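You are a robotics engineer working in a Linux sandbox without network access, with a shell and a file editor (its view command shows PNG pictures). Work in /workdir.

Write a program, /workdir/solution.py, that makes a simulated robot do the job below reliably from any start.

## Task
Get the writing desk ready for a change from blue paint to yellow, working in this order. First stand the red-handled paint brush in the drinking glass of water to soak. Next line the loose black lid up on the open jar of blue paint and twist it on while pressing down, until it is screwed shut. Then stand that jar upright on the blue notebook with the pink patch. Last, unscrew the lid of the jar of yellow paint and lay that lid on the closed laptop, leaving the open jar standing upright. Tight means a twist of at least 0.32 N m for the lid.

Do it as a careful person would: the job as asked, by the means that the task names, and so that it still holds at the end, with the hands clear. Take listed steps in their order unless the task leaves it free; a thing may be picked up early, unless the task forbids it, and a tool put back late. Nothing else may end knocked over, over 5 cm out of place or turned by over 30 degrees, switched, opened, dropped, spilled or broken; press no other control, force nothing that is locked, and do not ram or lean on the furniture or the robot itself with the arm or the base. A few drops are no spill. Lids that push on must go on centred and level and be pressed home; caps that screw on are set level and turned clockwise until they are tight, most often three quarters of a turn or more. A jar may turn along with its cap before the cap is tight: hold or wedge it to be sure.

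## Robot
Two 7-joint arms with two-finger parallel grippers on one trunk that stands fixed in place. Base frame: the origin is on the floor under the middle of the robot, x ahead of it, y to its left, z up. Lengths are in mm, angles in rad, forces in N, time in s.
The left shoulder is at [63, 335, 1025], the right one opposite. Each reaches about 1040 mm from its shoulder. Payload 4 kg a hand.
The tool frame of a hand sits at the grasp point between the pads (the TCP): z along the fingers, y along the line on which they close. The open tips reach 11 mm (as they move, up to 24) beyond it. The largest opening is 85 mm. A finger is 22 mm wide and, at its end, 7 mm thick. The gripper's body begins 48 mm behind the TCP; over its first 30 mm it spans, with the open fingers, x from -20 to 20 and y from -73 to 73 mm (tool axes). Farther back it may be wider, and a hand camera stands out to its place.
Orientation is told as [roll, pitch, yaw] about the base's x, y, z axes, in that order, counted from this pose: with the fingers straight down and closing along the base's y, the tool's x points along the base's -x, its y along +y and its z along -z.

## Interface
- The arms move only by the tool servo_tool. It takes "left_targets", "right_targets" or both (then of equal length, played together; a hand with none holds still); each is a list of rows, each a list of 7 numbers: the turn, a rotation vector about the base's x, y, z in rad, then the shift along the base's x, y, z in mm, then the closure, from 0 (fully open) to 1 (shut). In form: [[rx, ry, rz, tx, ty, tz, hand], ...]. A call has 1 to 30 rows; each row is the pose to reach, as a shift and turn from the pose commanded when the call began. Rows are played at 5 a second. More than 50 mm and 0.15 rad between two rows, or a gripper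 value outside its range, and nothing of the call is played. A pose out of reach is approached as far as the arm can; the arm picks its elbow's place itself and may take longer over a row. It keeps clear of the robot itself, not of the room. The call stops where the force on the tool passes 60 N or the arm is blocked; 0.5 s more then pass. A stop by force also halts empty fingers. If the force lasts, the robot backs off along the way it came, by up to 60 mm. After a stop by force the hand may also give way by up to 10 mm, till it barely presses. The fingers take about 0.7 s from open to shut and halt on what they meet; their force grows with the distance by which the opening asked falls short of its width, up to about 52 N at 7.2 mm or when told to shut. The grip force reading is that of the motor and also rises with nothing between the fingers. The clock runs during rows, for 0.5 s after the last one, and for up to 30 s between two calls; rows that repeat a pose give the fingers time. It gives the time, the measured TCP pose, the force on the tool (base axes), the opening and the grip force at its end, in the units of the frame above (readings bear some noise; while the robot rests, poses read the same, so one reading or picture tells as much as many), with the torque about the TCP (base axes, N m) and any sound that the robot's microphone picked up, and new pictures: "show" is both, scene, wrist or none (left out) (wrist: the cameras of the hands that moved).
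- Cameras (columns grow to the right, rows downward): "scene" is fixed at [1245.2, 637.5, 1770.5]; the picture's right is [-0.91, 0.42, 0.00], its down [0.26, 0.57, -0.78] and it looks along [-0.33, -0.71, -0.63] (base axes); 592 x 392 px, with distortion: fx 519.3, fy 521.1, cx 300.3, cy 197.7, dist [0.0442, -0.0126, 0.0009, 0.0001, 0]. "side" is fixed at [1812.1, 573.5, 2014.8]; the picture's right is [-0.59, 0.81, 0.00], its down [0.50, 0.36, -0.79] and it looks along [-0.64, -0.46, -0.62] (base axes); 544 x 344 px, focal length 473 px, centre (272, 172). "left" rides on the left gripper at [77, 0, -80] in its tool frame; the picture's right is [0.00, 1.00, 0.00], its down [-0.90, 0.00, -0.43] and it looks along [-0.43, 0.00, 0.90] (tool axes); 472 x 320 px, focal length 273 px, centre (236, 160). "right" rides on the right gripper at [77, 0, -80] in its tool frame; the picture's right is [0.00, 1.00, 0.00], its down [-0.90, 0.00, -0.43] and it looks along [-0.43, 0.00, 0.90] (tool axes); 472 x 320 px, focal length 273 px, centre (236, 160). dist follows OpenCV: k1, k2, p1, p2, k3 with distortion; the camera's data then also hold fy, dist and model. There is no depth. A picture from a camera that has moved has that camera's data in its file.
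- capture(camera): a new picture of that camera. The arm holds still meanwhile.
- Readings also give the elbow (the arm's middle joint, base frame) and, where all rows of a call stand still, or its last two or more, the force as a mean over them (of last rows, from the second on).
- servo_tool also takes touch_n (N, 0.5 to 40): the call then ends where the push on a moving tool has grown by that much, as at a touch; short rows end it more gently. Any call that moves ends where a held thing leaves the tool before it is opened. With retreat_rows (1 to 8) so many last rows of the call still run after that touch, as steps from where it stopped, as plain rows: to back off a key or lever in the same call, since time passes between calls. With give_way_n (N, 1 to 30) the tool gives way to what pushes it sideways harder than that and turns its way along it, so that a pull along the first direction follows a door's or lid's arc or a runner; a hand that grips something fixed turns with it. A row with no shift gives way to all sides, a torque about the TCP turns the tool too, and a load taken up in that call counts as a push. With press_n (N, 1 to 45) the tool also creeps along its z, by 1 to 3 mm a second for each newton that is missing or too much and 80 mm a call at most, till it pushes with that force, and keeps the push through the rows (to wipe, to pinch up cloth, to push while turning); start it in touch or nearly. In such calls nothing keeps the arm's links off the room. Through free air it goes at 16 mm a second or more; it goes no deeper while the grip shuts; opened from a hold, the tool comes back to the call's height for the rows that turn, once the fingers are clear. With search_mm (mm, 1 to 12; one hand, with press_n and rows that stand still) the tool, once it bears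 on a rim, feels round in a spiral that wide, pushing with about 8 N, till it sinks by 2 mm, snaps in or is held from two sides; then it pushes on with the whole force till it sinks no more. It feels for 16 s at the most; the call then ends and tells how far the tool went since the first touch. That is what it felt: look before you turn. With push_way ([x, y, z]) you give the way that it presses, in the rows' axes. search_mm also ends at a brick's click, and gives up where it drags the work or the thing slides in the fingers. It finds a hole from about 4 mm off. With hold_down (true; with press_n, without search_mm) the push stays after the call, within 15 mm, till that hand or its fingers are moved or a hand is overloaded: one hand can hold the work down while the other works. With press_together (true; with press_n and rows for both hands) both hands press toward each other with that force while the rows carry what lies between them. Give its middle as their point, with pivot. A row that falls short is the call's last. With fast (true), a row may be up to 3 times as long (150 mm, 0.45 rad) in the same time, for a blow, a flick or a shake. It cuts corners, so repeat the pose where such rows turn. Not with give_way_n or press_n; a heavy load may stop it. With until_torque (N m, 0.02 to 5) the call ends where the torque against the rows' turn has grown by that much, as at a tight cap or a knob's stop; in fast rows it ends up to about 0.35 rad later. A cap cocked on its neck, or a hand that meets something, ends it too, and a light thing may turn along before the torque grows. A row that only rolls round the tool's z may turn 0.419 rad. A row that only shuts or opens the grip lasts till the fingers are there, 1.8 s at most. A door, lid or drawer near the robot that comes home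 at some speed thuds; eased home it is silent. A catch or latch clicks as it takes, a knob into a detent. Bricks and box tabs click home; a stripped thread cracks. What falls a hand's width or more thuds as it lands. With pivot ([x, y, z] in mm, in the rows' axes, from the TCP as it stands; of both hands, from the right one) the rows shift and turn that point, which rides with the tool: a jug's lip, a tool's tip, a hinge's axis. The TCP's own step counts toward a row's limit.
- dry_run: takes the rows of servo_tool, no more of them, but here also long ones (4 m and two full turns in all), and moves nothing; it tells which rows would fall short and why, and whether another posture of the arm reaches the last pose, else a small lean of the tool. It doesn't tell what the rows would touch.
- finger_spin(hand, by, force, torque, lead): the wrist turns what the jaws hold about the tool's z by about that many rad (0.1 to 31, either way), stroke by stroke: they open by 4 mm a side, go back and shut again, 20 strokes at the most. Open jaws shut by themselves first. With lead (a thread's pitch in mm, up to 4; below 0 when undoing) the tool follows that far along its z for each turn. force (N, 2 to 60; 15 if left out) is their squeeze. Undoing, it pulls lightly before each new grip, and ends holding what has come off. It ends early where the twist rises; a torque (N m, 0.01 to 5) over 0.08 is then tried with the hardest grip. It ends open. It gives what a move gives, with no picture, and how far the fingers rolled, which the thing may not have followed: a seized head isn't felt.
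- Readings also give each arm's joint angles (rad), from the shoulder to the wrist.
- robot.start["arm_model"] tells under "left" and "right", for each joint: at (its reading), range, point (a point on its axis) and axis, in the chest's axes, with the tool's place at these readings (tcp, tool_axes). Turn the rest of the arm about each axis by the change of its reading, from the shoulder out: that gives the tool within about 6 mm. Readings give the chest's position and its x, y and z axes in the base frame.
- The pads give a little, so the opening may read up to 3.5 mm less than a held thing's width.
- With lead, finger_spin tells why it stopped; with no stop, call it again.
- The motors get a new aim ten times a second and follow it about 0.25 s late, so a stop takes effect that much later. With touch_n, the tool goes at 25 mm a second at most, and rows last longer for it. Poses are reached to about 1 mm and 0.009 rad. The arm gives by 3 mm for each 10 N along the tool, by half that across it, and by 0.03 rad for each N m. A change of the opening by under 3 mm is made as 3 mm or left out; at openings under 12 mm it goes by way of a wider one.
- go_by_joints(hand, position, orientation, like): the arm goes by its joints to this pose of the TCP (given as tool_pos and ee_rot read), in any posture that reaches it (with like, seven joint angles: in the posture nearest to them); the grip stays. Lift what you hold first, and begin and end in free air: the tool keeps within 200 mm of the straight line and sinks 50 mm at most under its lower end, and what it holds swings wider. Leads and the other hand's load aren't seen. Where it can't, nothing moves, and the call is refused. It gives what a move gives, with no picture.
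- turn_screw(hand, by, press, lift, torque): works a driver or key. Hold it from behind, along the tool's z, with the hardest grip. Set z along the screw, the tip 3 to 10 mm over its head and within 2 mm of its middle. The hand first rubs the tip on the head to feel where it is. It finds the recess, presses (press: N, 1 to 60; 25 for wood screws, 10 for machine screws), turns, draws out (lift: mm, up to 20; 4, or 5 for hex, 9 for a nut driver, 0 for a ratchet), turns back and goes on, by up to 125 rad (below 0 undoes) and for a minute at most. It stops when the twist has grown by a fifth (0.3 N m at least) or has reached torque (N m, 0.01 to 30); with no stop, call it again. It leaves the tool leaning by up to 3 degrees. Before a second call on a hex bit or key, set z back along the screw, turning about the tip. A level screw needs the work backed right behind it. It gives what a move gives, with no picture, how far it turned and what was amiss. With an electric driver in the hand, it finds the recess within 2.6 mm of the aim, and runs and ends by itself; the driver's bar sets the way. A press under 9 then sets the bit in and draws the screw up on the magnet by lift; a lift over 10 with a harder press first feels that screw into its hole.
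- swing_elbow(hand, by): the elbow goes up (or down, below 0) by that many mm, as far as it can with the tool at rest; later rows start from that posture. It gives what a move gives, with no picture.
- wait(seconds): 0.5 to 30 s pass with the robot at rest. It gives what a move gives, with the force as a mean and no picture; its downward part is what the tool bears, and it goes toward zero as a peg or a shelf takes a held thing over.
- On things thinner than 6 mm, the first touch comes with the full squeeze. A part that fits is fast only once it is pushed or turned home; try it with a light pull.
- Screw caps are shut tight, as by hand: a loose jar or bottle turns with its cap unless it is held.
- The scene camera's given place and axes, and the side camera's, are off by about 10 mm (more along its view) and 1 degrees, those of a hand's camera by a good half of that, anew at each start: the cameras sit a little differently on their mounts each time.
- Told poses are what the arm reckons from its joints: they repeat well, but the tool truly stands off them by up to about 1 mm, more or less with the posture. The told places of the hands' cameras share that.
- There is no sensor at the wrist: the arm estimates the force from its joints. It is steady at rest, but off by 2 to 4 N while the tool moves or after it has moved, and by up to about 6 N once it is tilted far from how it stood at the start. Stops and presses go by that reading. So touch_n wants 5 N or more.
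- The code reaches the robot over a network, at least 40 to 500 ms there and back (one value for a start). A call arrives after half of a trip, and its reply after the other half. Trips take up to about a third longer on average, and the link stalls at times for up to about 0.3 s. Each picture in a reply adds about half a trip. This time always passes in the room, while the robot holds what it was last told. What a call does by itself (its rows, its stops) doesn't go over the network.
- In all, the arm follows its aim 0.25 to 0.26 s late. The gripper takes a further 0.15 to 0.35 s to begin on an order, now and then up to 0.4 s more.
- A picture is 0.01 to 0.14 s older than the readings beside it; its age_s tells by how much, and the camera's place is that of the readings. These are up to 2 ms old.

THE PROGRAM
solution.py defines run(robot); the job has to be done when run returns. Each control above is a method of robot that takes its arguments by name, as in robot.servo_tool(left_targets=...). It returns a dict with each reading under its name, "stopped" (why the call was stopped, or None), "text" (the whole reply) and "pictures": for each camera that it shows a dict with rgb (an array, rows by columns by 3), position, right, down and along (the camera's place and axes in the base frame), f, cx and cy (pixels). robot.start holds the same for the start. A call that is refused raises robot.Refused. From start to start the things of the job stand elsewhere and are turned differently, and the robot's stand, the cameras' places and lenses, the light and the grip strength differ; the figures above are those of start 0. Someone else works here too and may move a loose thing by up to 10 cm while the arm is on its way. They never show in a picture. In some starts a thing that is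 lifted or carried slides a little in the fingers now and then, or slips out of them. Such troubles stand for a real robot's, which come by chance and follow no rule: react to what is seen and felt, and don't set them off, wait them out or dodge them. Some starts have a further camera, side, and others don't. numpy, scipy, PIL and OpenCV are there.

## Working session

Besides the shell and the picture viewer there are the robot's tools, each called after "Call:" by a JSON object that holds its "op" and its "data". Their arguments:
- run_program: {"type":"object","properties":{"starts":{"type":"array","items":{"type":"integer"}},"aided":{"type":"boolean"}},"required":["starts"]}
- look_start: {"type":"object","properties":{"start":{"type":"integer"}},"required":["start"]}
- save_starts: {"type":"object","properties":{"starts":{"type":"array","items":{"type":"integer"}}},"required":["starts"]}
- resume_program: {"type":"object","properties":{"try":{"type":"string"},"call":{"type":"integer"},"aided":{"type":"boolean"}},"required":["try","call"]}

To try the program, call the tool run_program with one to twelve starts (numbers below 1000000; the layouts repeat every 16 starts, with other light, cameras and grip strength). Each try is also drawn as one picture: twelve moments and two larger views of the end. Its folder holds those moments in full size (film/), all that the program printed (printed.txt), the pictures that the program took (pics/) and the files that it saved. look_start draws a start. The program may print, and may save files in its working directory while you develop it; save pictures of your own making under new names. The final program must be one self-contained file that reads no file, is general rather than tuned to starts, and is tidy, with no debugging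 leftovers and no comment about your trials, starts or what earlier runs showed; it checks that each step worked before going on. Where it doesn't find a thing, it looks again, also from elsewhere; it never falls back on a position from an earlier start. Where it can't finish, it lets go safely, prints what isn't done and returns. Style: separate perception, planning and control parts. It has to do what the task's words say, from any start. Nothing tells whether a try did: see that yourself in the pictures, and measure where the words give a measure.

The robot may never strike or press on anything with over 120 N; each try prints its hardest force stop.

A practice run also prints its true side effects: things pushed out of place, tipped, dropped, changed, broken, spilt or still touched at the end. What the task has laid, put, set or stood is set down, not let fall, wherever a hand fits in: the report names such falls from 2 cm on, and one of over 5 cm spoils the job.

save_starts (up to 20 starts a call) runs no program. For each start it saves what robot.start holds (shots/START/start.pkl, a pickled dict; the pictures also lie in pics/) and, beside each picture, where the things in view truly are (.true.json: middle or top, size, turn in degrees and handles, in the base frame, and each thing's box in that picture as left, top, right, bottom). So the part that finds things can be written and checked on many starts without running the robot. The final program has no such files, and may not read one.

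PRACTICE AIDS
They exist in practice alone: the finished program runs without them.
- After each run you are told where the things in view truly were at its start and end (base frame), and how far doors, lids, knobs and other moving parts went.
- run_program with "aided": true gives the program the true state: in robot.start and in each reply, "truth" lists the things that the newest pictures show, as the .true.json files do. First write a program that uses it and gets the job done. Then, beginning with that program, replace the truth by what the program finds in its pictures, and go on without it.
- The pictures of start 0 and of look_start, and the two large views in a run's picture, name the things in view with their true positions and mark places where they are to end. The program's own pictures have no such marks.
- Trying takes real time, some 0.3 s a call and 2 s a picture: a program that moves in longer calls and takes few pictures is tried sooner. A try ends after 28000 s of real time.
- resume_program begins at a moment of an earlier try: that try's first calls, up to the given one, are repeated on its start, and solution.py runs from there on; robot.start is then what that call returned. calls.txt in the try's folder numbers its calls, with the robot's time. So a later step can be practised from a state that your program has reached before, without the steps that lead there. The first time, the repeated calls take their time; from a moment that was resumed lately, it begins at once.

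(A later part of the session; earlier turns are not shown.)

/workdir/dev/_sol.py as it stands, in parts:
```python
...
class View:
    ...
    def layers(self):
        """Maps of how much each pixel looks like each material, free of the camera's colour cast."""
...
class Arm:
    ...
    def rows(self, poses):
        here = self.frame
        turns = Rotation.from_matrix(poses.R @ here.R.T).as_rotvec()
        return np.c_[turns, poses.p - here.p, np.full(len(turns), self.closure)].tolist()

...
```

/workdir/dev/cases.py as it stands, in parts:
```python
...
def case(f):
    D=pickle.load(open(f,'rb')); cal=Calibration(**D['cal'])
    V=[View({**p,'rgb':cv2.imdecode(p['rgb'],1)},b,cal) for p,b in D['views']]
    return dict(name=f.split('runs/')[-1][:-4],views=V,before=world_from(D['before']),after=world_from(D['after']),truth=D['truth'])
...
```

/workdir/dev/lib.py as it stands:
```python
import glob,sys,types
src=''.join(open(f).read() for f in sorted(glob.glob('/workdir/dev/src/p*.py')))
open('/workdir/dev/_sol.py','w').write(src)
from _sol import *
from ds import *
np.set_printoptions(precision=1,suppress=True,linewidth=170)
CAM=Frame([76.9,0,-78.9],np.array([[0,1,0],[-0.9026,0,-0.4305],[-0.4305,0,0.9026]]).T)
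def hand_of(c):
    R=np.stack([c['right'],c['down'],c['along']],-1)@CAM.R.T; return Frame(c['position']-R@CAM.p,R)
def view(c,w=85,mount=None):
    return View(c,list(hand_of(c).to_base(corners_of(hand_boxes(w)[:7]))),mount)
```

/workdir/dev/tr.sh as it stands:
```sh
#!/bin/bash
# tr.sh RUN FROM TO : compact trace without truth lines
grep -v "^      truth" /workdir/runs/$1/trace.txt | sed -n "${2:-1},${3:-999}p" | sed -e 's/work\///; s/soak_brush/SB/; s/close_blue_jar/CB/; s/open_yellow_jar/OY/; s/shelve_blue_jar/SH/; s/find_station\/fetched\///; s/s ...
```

```bash
cd /workdir/dev; echo == 2021; Q=1 ./tr.sh 030_start2021 | grep -v survey/ | tail -22 | cut -c1-200; echo == 2036;  ./tr.sh 030_start2036 | grep -v survey/ | sed -n 16,200p | grep -n -B12 -A8 "60 N" | head -60 | cut -c1-200; echo == 2057;  ./tr.sh 030_start2057 | grep -v survey/ | sed -n 16,50p | cut -c1-250
```

```text
== 2021
76 165.4 SB/take_brush/open_to R 2  [767.7 -154.2 1081.4] h14.5 t51.9 w36.4 F [-0 2 1] Tz [-0.35] oTz [-0.24] q [0.3 0.5 0.1 1.5 -0.2 0.3 0.2] 
77 170.1 SB/take_brush/travel/move R 18  [435.7 -495.5 887.2] h-43.9 t0.2 w36.4 F [1 2 -0] Tz [0.02] oTz [-0.32] q [0.1 0.5 0.7 1.9 -0.4 0.9 0.0] 
78 SB/take_brush/look right
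   > find_brush_again [396.8 -458.3 776.2][0.71 -0.71 0.00] 0.2s
79 175.6 SB/take_brush/approach/move R 18 {'touch_n': 12} [436.7 -497.3 798.6] h-44.8 t0.0 w36.4 F [1 1 -1] Tz [0.02] oTz [-0.26] q [-0.0 0.7 0.6 2.0 -0.5 0.7 0.2] 
80 177.3 SB/take_brush/grasp/open_to R 2  [436.7 -497.3 798.5] h-44.8 t0.0 w8.8 g46 F [1 1 -1] Tz [0.03] oTz [-0.24] q [-0.0 0.7 0.6 2.0 -0.5 0.7 0.2] 
81 178.7 SB/take_brush/move R 3  [435.8 -496.5 823.3] h-44.8 t0.0 w8.8 F [0 1 -0] Tz [-0.02] oTz [-0.21] q [-0.0 0.6 0.6 2.0 -0.5 0.7 0.1] 
   > plan_travel [478 -454 823] [705 -391 1088] 1.3s
82 186.9 SB/stand_brush/travel/move R 30  [644.6 -407.9 1017.1] h-14.8 t55.1 w8.8 F [-0 2 1] Tz [-0.40] oTz [-0.26] q [0.1 0.3 0.2 2.1 -0.5 -0.2 0.3] 
83 190.0 SB/stand_brush/travel/move R 12  [733.6 -420.0 1086.8] h-14.9 t74.7 w8.8 F [1 2 -0] Tz [-0.35] oTz [-0.26] q [0.1 0.4 0.1 2.0 -0.3 -0.6 0.2] 
84 SB/stand_brush/watch_glass/look left
   > glass_change 0.000 0.1s
   > find_held_brush [-175.0 0.0 23.4][1.00 0.00 -0.00] expected [-175.0 0.0 21.5] 0.9s
85 194.1 SB/stand_brush/move R 9  [720.8 -431.3 1088.0] h-70.2 t74.9 w8.8 F [-0 3 -1] Tz [-0.20] oTz [-0.28] q [0.5 0.8 0.3 1.2 -2.0 -1.3 1.2] 
86 200.4 SB/stand_brush R 28 {'touch_n': 7} [720.8 -431.1 947.6] h-70.0 t74.8 w8.8 F [-1 3 -0] Tz [0.02] oTz [-0.27] q [0.5 1.0 0.3 1.3 -2.0 -1.2 0.9] 
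87 SB/stand_brush/watch_glass/look left
   > glass_change 0.063 0.0s
88 202.4 SB/stand_brush/release/open_to R 2  [720.8 -431.1 948.0] h-70.1 t74.8 w36.4 F [-1 3 0] Tz [0.02] oTz [-0.27] q [0.5 1.0 0.3 1.3 -2.0 -1.2 0.9] 
89 204.7 SB/stand_brush/release/move R 8  [691.1 -348.6 972.2] h-70.1 t75.2 w36.4 F [1 3 0] Tz [-0.19] oTz [-0.27] q [0.6 1.0 0.3 1.3 -2.0 -1.3 0.9] 
PRINT While looking the desk over: there is no free way for the right hand.
PRINT Stopping: there is no free way for the right hand.
PRINT Not done: screw the lid onto the blue jar; stand the blue jar on the notebook; lay the yellow jar's lid on the laptop.
== 2036
38-59 154.4 SB/find_station/carry/release/move R 8  [660.8 -362.7 842.3] h-29.7 t71.9 w85.3 F [-1 5 -3] Tz [-0.41] oTz [0.00] 
39-   > plan_carry blue_jar jar_grip h-40 t28 lift18 to [717.4 -283.4 761.0] 10.3s
40-60 166.4 SB/carry/take/open_to R 2  [661.0 -363.0 842.0] h-29.7 t71.9 w78.5 F [-1 5 -2] Tz [-0.41] oTz [0.00] 
41-61 171.2 SB/carry/take/travel/move R 13  [863.0 -394.6 878.2] h-40.4 t28.0 w78.5 F [-1 2 -0] Tz [-0.09] oTz [-0.06] 
42-62 SB/carry/take/look_again/look right
43-   > find_again blue_jar [895.6 -423.2 761.0] 0.0s
44-63 176.7 SB/carry/take/approach/move R 20 {'touch_n': 12} [895.7 -424.2 797.7] h-40.0 t28.1 w78.5 F [-3 2 -0] Tz [0.15] oTz [-0.02] 
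45-64 179.0 SB/carry/take/grasp/open_to R 2  [895.7 -423.8 797.4] h-40.0 t28.1 w58.3 g52 F [-2 2 -0] Tz [0.07] oTz [-0.02] 
46-65 180.2 SB/carry/take/move R 2  [895.9 -423.7 816.0] h-40.0 t28.1 w58.3 F [-2 2 -2] Tz [0.12] oTz [-0.02] 
47-66 187.1 SB/carry/move R 30  [799.3 -301.0 827.7] h-69.6 t28.4 w44.6 F [-1 2 12] Tz [0.18] oTz [0.00] 
48-67 190.1 SB/carry/move R 11  [722.0 -288.5 826.9] h-70.3 t29.4 w43.6 F [3 -3 26] Tz [0.33] oTz [0.03] 
49-68 191.9 SB/carry/move R 2  [720.4 -284.7 826.1] h-70.1 t28.9 w42.5 F [3 -5 39] Tz [0.10] oTz [0.06] 
50:69 193.3 SB/carry/move R 1  [721.6 -284.5 825.6] h-69.9 t28.7 w42.5 F [-2 2 2] Tz [0.08] oTz [0.10] @ 1: the force on the tool passed its limit at 60 N (the reading
51:PRINT While trying to stand the brush in the glass: the right hand was @ 1: the force on the tool passed its limit at 60 N (the readings are from after the stop); the commanded pose is now the meas
52-   > plan_travel [785 -263 871] [867 -395 938] 1.0s
53-70 201.3 let_go/travel/move R 30  [886.1 -414.6 859.6] h-39.8 t27.8 w42.5 F [-2 2 -1] Tz [0.12] oTz [0.05] 
54-71 202.8 let_go/travel/move R 3  [895.8 -424.5 828.1] h-39.9 t28.1 w42.5 F [-2 2 -1] Tz [0.10] oTz [0.02] 
55-72 205.1 let_go/touch_down/creep R 19 {'touch_n': 6} [897.1 -422.7 825.9] h-40.2 t28.4 w42.1 F [-2 3 1] Tz [-0.03] oTz [0.05] @ 7: TOUCH
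56-73 206.2 let_go/touch_down/creep R 1  [896.7 -422.6 826.1] h-40.4 t28.2 w42.1 F [-2 2 1] Tz [0.06] oTz [0.02] 
57-74 207.2 let_go/touch_down/creep R 1  [897.4 -423.1 826.0] h-40.2 t28.2 w42.1 F [-3 3 3] Tz [0.13] oTz [0.02] 
58-75 208.5 let_go/touch_down/creep R 2  [896.9 -423.0 826.1] h-40.2 t28.2 w42.1 F [-2 2 2] Tz [0.09] oTz [0.03] 
59-76 210.6 let_go/release/open_to R 2  [896.9 -422.9 825.9] h-40.3 t28.2 w58.3 F [-2 3 -0] Tz [0.03] oTz [0.00] 
== 2057
   > calibrate [7.5 -3.8 6.1 -0.6 -1.5 7.4] 1.9s
   > find_things {'yellow_jar'} glass [754.5 -307.9 761.0] blue_jar [874.5 -419.5 761.0] yellow_jar [820.7 -198.5 761.0] lid [650.9 -353.4 761.0] brush [503.2 -496.0 776.2][0.72 -0.69 0.00] nb [575.4 -484.2 772.0] lap [1051.2 -96.
   > plan_carry None 3.0s
   > plan_carry lid lid_grip h-25 t8 lift29 to [591.2 -491.9 772.0] 34.5s
30 74.8 SB/find_station/carry/take/open_to R 2  [870.6 -198.8 1079.8] h14.8 t51.9 w66.5 F [-0 -0 -1] Tz [-0.16] oTz [-0.21] 
31 78.4 SB/find_station/carry/take/travel/move R 13  [638.3 -347.4 874.3] h-24.7 t8.2 w66.5 F [-0 -1 -1] Tz [-0.12] oTz [-0.28] 
32 SB/find_station/carry/take/look_again/look right
   > find_again lid [651.2 -352.9 761.0] 0.0s
33 82.9 SB/find_station/carry/take/approach/move R 19 {'touch_n': 12} [651.2 -352.0 785.7] h-24.7 t8.1 w66.5 F [1 -0 -1] Tz [-0.17] oTz [-0.12] 
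34 85.0 SB/find_station/carry/take/grasp/open_to R 2  [651.0 -351.9 785.9] h-24.7 t8.1 w50.3 g50 F [1 -0 -0] Tz [-0.17] oTz [-0.13] 
35 86.0 SB/find_station/carry/take/move R 2  [649.5 -353.7 803.2] h-25.3 t7.8 w50.3 F [-1 2 -2] Tz [0.03] oTz [-0.13] 
36 91.2 SB/find_station/carry/move R 23  [591.1 -490.6 814.9] h-25.2 t8.0 w50.3 F [-1 0 -1] Tz [0.02] oTz [-0.11] 
37 94.0 SB/find_station/carry/touch_down/creep R 11 {'touch_n': 6} [590.7 -490.7 799.0] h-25.2 t8.0 w50.3 F [-0 -0 -1] Tz [-0.28] oTz [-0.11] 
38 94.8 SB/find_station/carry/touch_down/creep R 1  [590.7 -490.4 798.2] h-25.2 t8.0 w50.3 F [-0 -1 -1] Tz [-0.12] oTz [-0.12] 
39 95.6 SB/find_station/carry/touch_down/creep R 1  [590.7 -490.4 797.1] h-25.2 t8.0 w50.3 F [0 -1 -2] Tz [-0.20] oTz [-0.13] 
40 96.4 SB/find_station/carry/touch_down/creep R 1  [590.8 -490.4 796.2] h-25.2 t8.0 w50.3 F [0 -0 -1] Tz [-0.27] oTz [-0.13] 
41 97.2 SB/find_station/carry/touch_down/creep R 1  [590.8 -490.4 796.2] h-25.2 t8.1 w50.3 F [-0 -1 1] Tz [-0.21] oTz [-0.13] 
42 98.0 SB/find_station/carry/touch_down/creep R 1  [590.8 -490.4 796.2] h-25.2 t8.2 w50.3 F [-1 -0 3] Tz [-0.21] oTz [-0.13] 
43 99.0 SB/find_station/carry/touch_down/creep R 2  [590.8 -490.4 796.2] h-25.2 t8.1 w50.3 F [-0 -1 2] Tz [-0.23] oTz [-0.12] 
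44 100.4 SB/find_station/carry/release/open_to R 2  [590.8 -490.4 794.9] h-25.2 t8.1 w66.5 F [-0 -0 -1] Tz [-0.09] oTz [-0.12] 
45 102.6 SB/find_station/carry/release/move R 8  [578.9 -485.7 884.8] h-25.1 t8.0 w66.0 F [1 -0 -2] Tz [-0.20] oTz [-0.13] 
   > plan_carry blue_jar jar_grip h-10 t24 lift18 to [627.2 -349.6 761.0] 12.4s
46 116.4 SB/carry/take/open_to R 2  [578.9 -485.8 884.5] h-25.1 t8.0 w78.0 F [1 -0 -2] Tz [-0.20] oTz [-0.11] 
47 120.6 SB/carry/take/travel/move R 16  [838.7 -412.7 880.6] h-9.9 t24.1 w78.0 F [-0 0 -1] Tz [-0.16] oTz [-0.26] 
48 SB/carry/take/look_again/look right
   > find_again blue_jar [874.8 -419.3 761.0] 0.0s
49 125.2 SB/carry/take/approach/move R 19 {'touch_n': 12} [875.1 -419.5 798.1] h-9.9 t23.9 w78.0 F [-1 -0 -0] Tz [-0.17] oTz [-0.25] 
50 127.3 SB/carry/take/grasp/open_to R 2  [874.8 -419.5 797.6] h-9.8 t23.9 w59.7 g50 F [-0 0 0] Tz [-0.16] oTz [-0.26] 
51 128.3 SB/carry/take/move R 2  [874.7 -419.4 815.7] h-9.8 t24.1 w59.7 F [-1 -0 -2] Tz [-0.29] oTz [-0.25] 
52 134.9 SB/carry/move R 30  [681.9 -403.6 816.8] h4.7 t23.9 w59.7 F [-0 -0 -2] Tz [-0.17] oTz [-0.29] 
53 137.9 SB/carry/move R 12  [627.1 -350.1 815.4] h5.0 t24.2 w59.7 F [-1 0 -2] Tz [-0.09] oTz [-0.29] 
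54 140.5 SB/carry/touch_down/creep R 10 {'touch_n': 6} [626.9 -350.2 801.0] h5.0 t24.1 w59.7 F [0 -0 -2] Tz [-0.06] oTz [-0.29] 
55 141.3 SB/carry/touch_down/creep R 1  [626.9 -350.2 800.5] h5.0 t24.2 w59.7 F [1 -0 -3] Tz [-0.03] oTz [-0.31] 
56 142.1 SB/carry/touch_down/creep R 1  [627.1 -350.1 799.6] h5.0 t24.1 w59.7 F [1 0 -3] Tz [-0.11] oTz [-0.30] 
57 142.9 SB/carry/touch_down/creep R 1  [627.3 -350.1 798.2] h5.0 t24.1 w59.7 F [0 -0 -3] Tz [0.05] oTz [-0.29] 
```

```bash
cd /workdir/dev; ./tr.sh 030_start2057 | grep -v survey/ | grep -v "creep" | sed -n 44,75p | cut -c1-330; for s in 2002 2021 2036 2065 2092 2110 2127; do echo $s $(grep -o "nb \[[^]]*\]\|nb None" /workdir/runs/030_start$s/trace.txt); done; cat t14.py cases.py
```

```text
78 181.5 SB/fetch_brush/take_brush/open_to R 2  [871.8 -194.0 1080.0] h14.7 t51.8 w35.5 F [-2 -1 -1] Tz [-0.07] oTz [-0.37] 
79 185.7 SB/fetch_brush/take_brush/travel/move R 17  [496.5 -489.8 887.8] h-43.6 t4.9 w35.5 F [1 0 -1] Tz [-0.13] oTz [-0.33] 
80 SB/fetch_brush/take_brush/look right
   > find_brush_again [502.0 -494.3 776.2][0.71 -0.71 0.00] 0.2s
81 190.4 SB/fetch_brush/take_brush/approach/move R 19 {'touch_n': 12} [501.9 -493.5 798.9] h-45.1 t4.9 w35.5 F [1 -0 -1] Tz [0.05] oTz [-0.33] 
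82 192.0 SB/fetch_brush/take_brush/grasp/open_to R 2  [501.9 -493.4 799.0] h-45.1 t4.9 w8.0 g51 F [1 0 -1] Tz [-0.04] oTz [-0.33] 
83 193.2 SB/fetch_brush/take_brush/move R 3  [501.4 -493.8 823.8] h-44.7 t5.0 w7.7 F [0 -0 -2] Tz [-0.10] oTz [-0.35] 
84 199.4 SB/fetch_brush/travel/move R 25  [516.0 -483.0 822.9] h-130.0 t5.3 w7.7 F [0 1 -1] Tz [-0.03] oTz [-0.32] 
94 211.2 SB/fetch_brush/release/open_to R 2  [516.1 -483.1 796.2] h-130.1 t5.0 w36.4 F [0 -0 -1] Tz [-0.11] oTz [-0.34] 
95 213.3 SB/fetch_brush/release/move R 8  [520.9 -477.5 886.3] h-130.1 t5.3 w36.4 F [-1 0 -2] Tz [-0.08] oTz [-0.34] 
   > find_things {'yellow_jar'} glass [754.1 -308.3 761.0] blue_jar [626.9 -349.0 761.0] yellow_jar [612.7 -470.4 772.0] lid [817.6 -181.7 761.0] brush [515.5 -486.3 776.2][-0.64 -0.76 0.00] nb [575.7 -484.2 772.0] lap [1050.6 -96
   > plan_brush_fetch 0 turn180 t0 to [515.7 -484.2 797.7] h50 3.1s
111 246.6 SB/fetch_brush/take_brush/open_to R 2  [871.5 -194.3 1079.9] h15.0 t51.7 w35.5 F [-2 -0 0] Tz [-0.36] oTz [-0.07] 
112 250.8 SB/fetch_brush/take_brush/travel/move R 17  [515.0 -486.4 887.7] h50.0 t0.4 w35.5 F [-0 0 -2] Tz [-0.17] oTz [-0.09] 
113 SB/fetch_brush/take_brush/look right
   > find_brush_again [516.0 -486.2 776.2][-0.64 -0.76 0.00] 0.2s
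114 255.5 SB/fetch_brush/take_brush/approach/move R 19 {'touch_n': 12} [516.7 -486.1 797.2] h50.0 t0.0 w35.5 F [1 0 -2] Tz [0.00] oTz [-0.10] 
115 257.1 SB/fetch_brush/take_brush/grasp/open_to R 2  [516.7 -486.0 797.4] h50.0 t-0.4 w8.8 g50 F [0 0 -1] Tz [-0.05] oTz [-0.09] 
116 258.3 SB/fetch_brush/take_brush/move R 3  [516.2 -486.2 822.8] h49.5 t0.0 w8.8 F [-0 0 -1] Tz [-0.14] oTz [-0.09] 
117 260.0 SB/fetch_brush/travel/move R 3  [515.8 -484.0 822.9] h50.0 t0.4 w8.8 F [-0 1 -2] Tz [-0.14] oTz [-0.09] 
125 270.2 SB/fetch_brush/release/open_to R 2  [515.4 -484.5 797.7] h50.1 t0.3 w36.4 F [-0 -0 -1] Tz [0.01] oTz [-0.08] 
126 272.4 SB/fetch_brush/release/move R 8  [515.6 -484.3 887.7] h50.0 t0.0 w36.4 F [0 1 -1] Tz [-0.06] oTz [-0.12] 
   > find_things {'yellow_jar'} glass [754.1 -308.0 761.0] blue_jar [626.9 -349.2 761.0] yellow_jar [613.3 -472.7 772.0] lid [817.8 -181.7 761.0] brush [514.8 -484.7 776.2][-0.64 -0.77 0.00] nb [575.1 -484.2 772.0] lap [1050.9 -96
   > plan_brush_fetch 0 turn180 t0 to [515.1 -484.2 797.7] h50 3.2s
142 305.7 SB/fetch_brush/take_brush/open_to R 2  [872.7 -193.5 1079.7] h14.8 t52.1 w36.0 F [-2 -1 1] Tz [-0.10] oTz [-0.13] 
143 309.9 SB/fetch_brush/take_brush/travel/move R 17  [514.6 -484.9 888.0] h49.9 t-0.2 w36.0 F [0 0 -1] Tz [-0.06] oTz [-0.13] 
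144 SB/fetch_brush/take_brush/look right
   > find_brush_again [514.9 -484.4 776.2][-0.64 -0.76 0.00] 0.2s
145 314.6 SB/fetch_brush/take_brush/approach/move R 19 {'touch_n': 12} [514.8 -484.3 797.7] h49.9 t-0.2 w36.0 F [-0 0 -2] Tz [-0.08] oTz [-0.12] 
146 316.2 SB/fetch_brush/take_brush/grasp/open_to R 2  [514.8 -484.4 797.8] h49.9 t0.2 w8.8 g50 F [0 1 -1] Tz [-0.05] oTz [-0.13] 
147 317.5 SB/fetch_brush/take_brush/move R 3  [515.2 -484.1 823.1] h49.9 t-0.1 w8.8 F [-0 1 -1] Tz [-0.08] oTz [-0.13] 
148 319.3 SB/fetch_brush/travel/move R 3  [515.0 -483.9 822.8] h49.9 t-0.2 w8.8 F [-0 1 -2] Tz [-0.07] oTz [-0.13] 
2002 nb [562.2 -538.3 772.0] nb [570.2 -517.5 772.0] nb [563.1 -519.1 772.0] nb [564.1 -519.1 772.0] nb [569.2 -519.1 772.0] nb [562.8 -520.1 772.0]
2021 nb [471.3 -468.6 772.0] nb [471.3 -468.3 772.0] nb [471.0 -468.0 772.0]
2036 nb [575.9 -503.6 772.0] nb [575.9 -503.6 772.0] nb [574.6 -482.1 772.0]
2065 nb [540.9 -519.6 772.0] nb [563.1 -538.6 772.0]
2092 nb [564.2 -537.0 772.0] nb [563.8 -537.3 772.0] nb [571.2 -517.9 772.0] nb None nb None nb None nb None
2110 nb [505.2 -505.2 772.0] nb [504.2 -484.1 772.0]
2127 nb [575.8 -506.1 772.0] nb [596.3 -504.7 772.0]
from cases import *
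import glob
for f in sorted(glob.glob('/workdir/runs/'+sys.argv[1]+'/survey*.pkl')):
    c=case(f); w=find_things(c['views'],c['before']); P=lambda x:None if x is None else x.round()
    print(c['name'],sorted(w.capped),'g',P(w.glass),'b',P(w.blue_jar),'y',P(w.yellow_jar),'l',P(w.lid),w.brush and w.brush.standing)
from lib import *
import _sol
def world_from(d):
    d=dict(d); d['desk']=Desk(**d['desk'])
    for k,c in(('notebook',Slab),('laptop',Slab),('brush',Brush)): d[k]=d[k] and c(**d[k])
    return World(**d)
def case(f):
    D=pickle.load(open(f,'rb')); cal=Calibration(**D['cal'])
    V=[View({**p,'rgb':cv2.imdecode(p['rgb'],1)},b,cal) for p,b in D['views']]
    return dict(name=f.split('runs/')[-1][:-4],views=V,before=world_from(D['before']),after=world_from(D['after']),truth=D['truth'])
def old_cases():
    f='/workdir/dev/old_cases.pkl'
    if not os.path.exists(f):
        out=[]
        for D in ALL():
            R=[s for s in D['shots'] if s['side']=='right']; raw=[view(D['start']['right'])]+[view(s['pic'],s['w']) for s in R[:6]]
            m=calibrate(raw); V=[view(s['pic'],s['w'],m) for s in R]; k=find_desk(V[:6])
            out.append((D['name'],[(s['pic'],s['w']) for s in R[1:6]],(m.mount,m.white),(k.corner,k.inward),list(D['truth'].values())))
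        P=[pic(f'/workdir/runs/015_start7/pics/{n}_right.png') for n in('160','162','164','166','169')]; m=calibrate([view(p) for p in P]); k=find_desk([view(p,85,m) for p in P])
        out.append(('sheen',[(p,85) for p in P],(m.mount,m.white),(k.corner,k.inward),[dict(name='lid',centre=[557,-527,837]),dict(name='lid',centre=[786,-234,826]),dict(name='drinking glass',centre=[717,-435,823]),dict(name='paint jar',centre=[557,-527,806]),dict(name='paint jar',centre=[786,-234,795])]))
        pickle.dump(out,open(f,'wb'))
    for n,P,m,k,T in pickle.load(open(f,'rb')):
        yield dict(name=n,views=[view(p,w,Calibration(*m)) for p,w in P],before=World(Desk(*k)),truth=T)
def margins(c,looks):
    W=World(c['before'].desk); V=c['views']
    for name,look,size,h in(('notebook',NOTEBOOK,NOTEBOOK_SIZE,NOTEBOOK_Z),('laptop',LAPTOP,LAPTOP_SIZE,LAPTOP_Z)):
        s=c.get('after') and getattr(c['after'],name)
        if not s:
            f=find(V,look,W.desk.grid((-100,1100),(-100,460),6)); s=f and Slab(at_height(f[0],h),f[1],size)
        setattr(W,name,s)
    feet=W.desk.grid((-40,960),(-40,460),3); feet[...,2]=W.surface(feet); ok=open_desk(W.desk,feet)
    T={(t['name'],tuple(t['centre'])):t for t in c['truth'] if 'centre' in t}.values(); C=lambda n,g=lambda p:True:[np.array(t['centre'],float) for t in T if t['name']==n and g(t['centre'])]
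    caps=C('lid',lambda p:p[2]>810); opens=[j for j in C('paint jar') if not any(apart(j,k)<10 for k in caps)]
    tr={'CAPPED_JAR':caps,'LID':C('lid',lambda p:p[2]<782),'GLASS':C('drinking glass'),'BLUE_JAR':opens if len(caps)<2 and caps and caps[0][2]<830 else [],'YELLOW_JAR':opens if caps and len(caps)==1 and caps[0][2]>830 else []}
    o=''
    for n in looks:
        S=pattern_scores(V,getattr(_sol,n),feet,[0.])[0]*ok; far=np.ones(S.shape,bool)
        for p in tr[n]+(opens if n in('CAPPED_JAR','LID') else [])+(caps if n=='LID' else []): far&=apart(feet,p)>50
        F=S*far; o+=f' {n[:4]} '+'/'.join(f'{S[apart(feet,p)<6].max():.2f}' for p in tr[n])+f' x{F.max():.2f}@'+'%d,%d'%W.desk.coordinates(feet[peak(F)])
    return c['name'][-18:]+o
```

```bash
cd /workdir/dev; cat > lv.py <<'E'
from cases import *
# lv.py layer nviews files... : rows of (rgb, layer) for the first views
layer=sys.argv[1]; idx=eval(sys.argv[2]); rows=[]
for f in sys.argv[3:]:
    c=case('/workdir/runs/'+f+'.pkl'); row=[]
    for i in idx:
        v=c['views'][i]; L=np.nan_to_num(v.layers[layer],nan=0.3)
        row+=[v.picture['rgb'][...,::-1],cv2.cvtColor(np.uint8(L.clip(0,1)*255),cv2.COLOR_GRAY2BGR)]
    rows.append(np.hstack(row))
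cv2.imwrite('/workdir/view/a.png',cv2.resize(np.vstack(rows),None,fx=.85,fy=.85,interpolation=cv2.INTER_AREA))
E
python3 lv.py cover "(0,1)" 030_start2092/survey01 030_start2092/survey04 030_start2057/survey02 030_start2002/survey02
```

```text
(no output)
```

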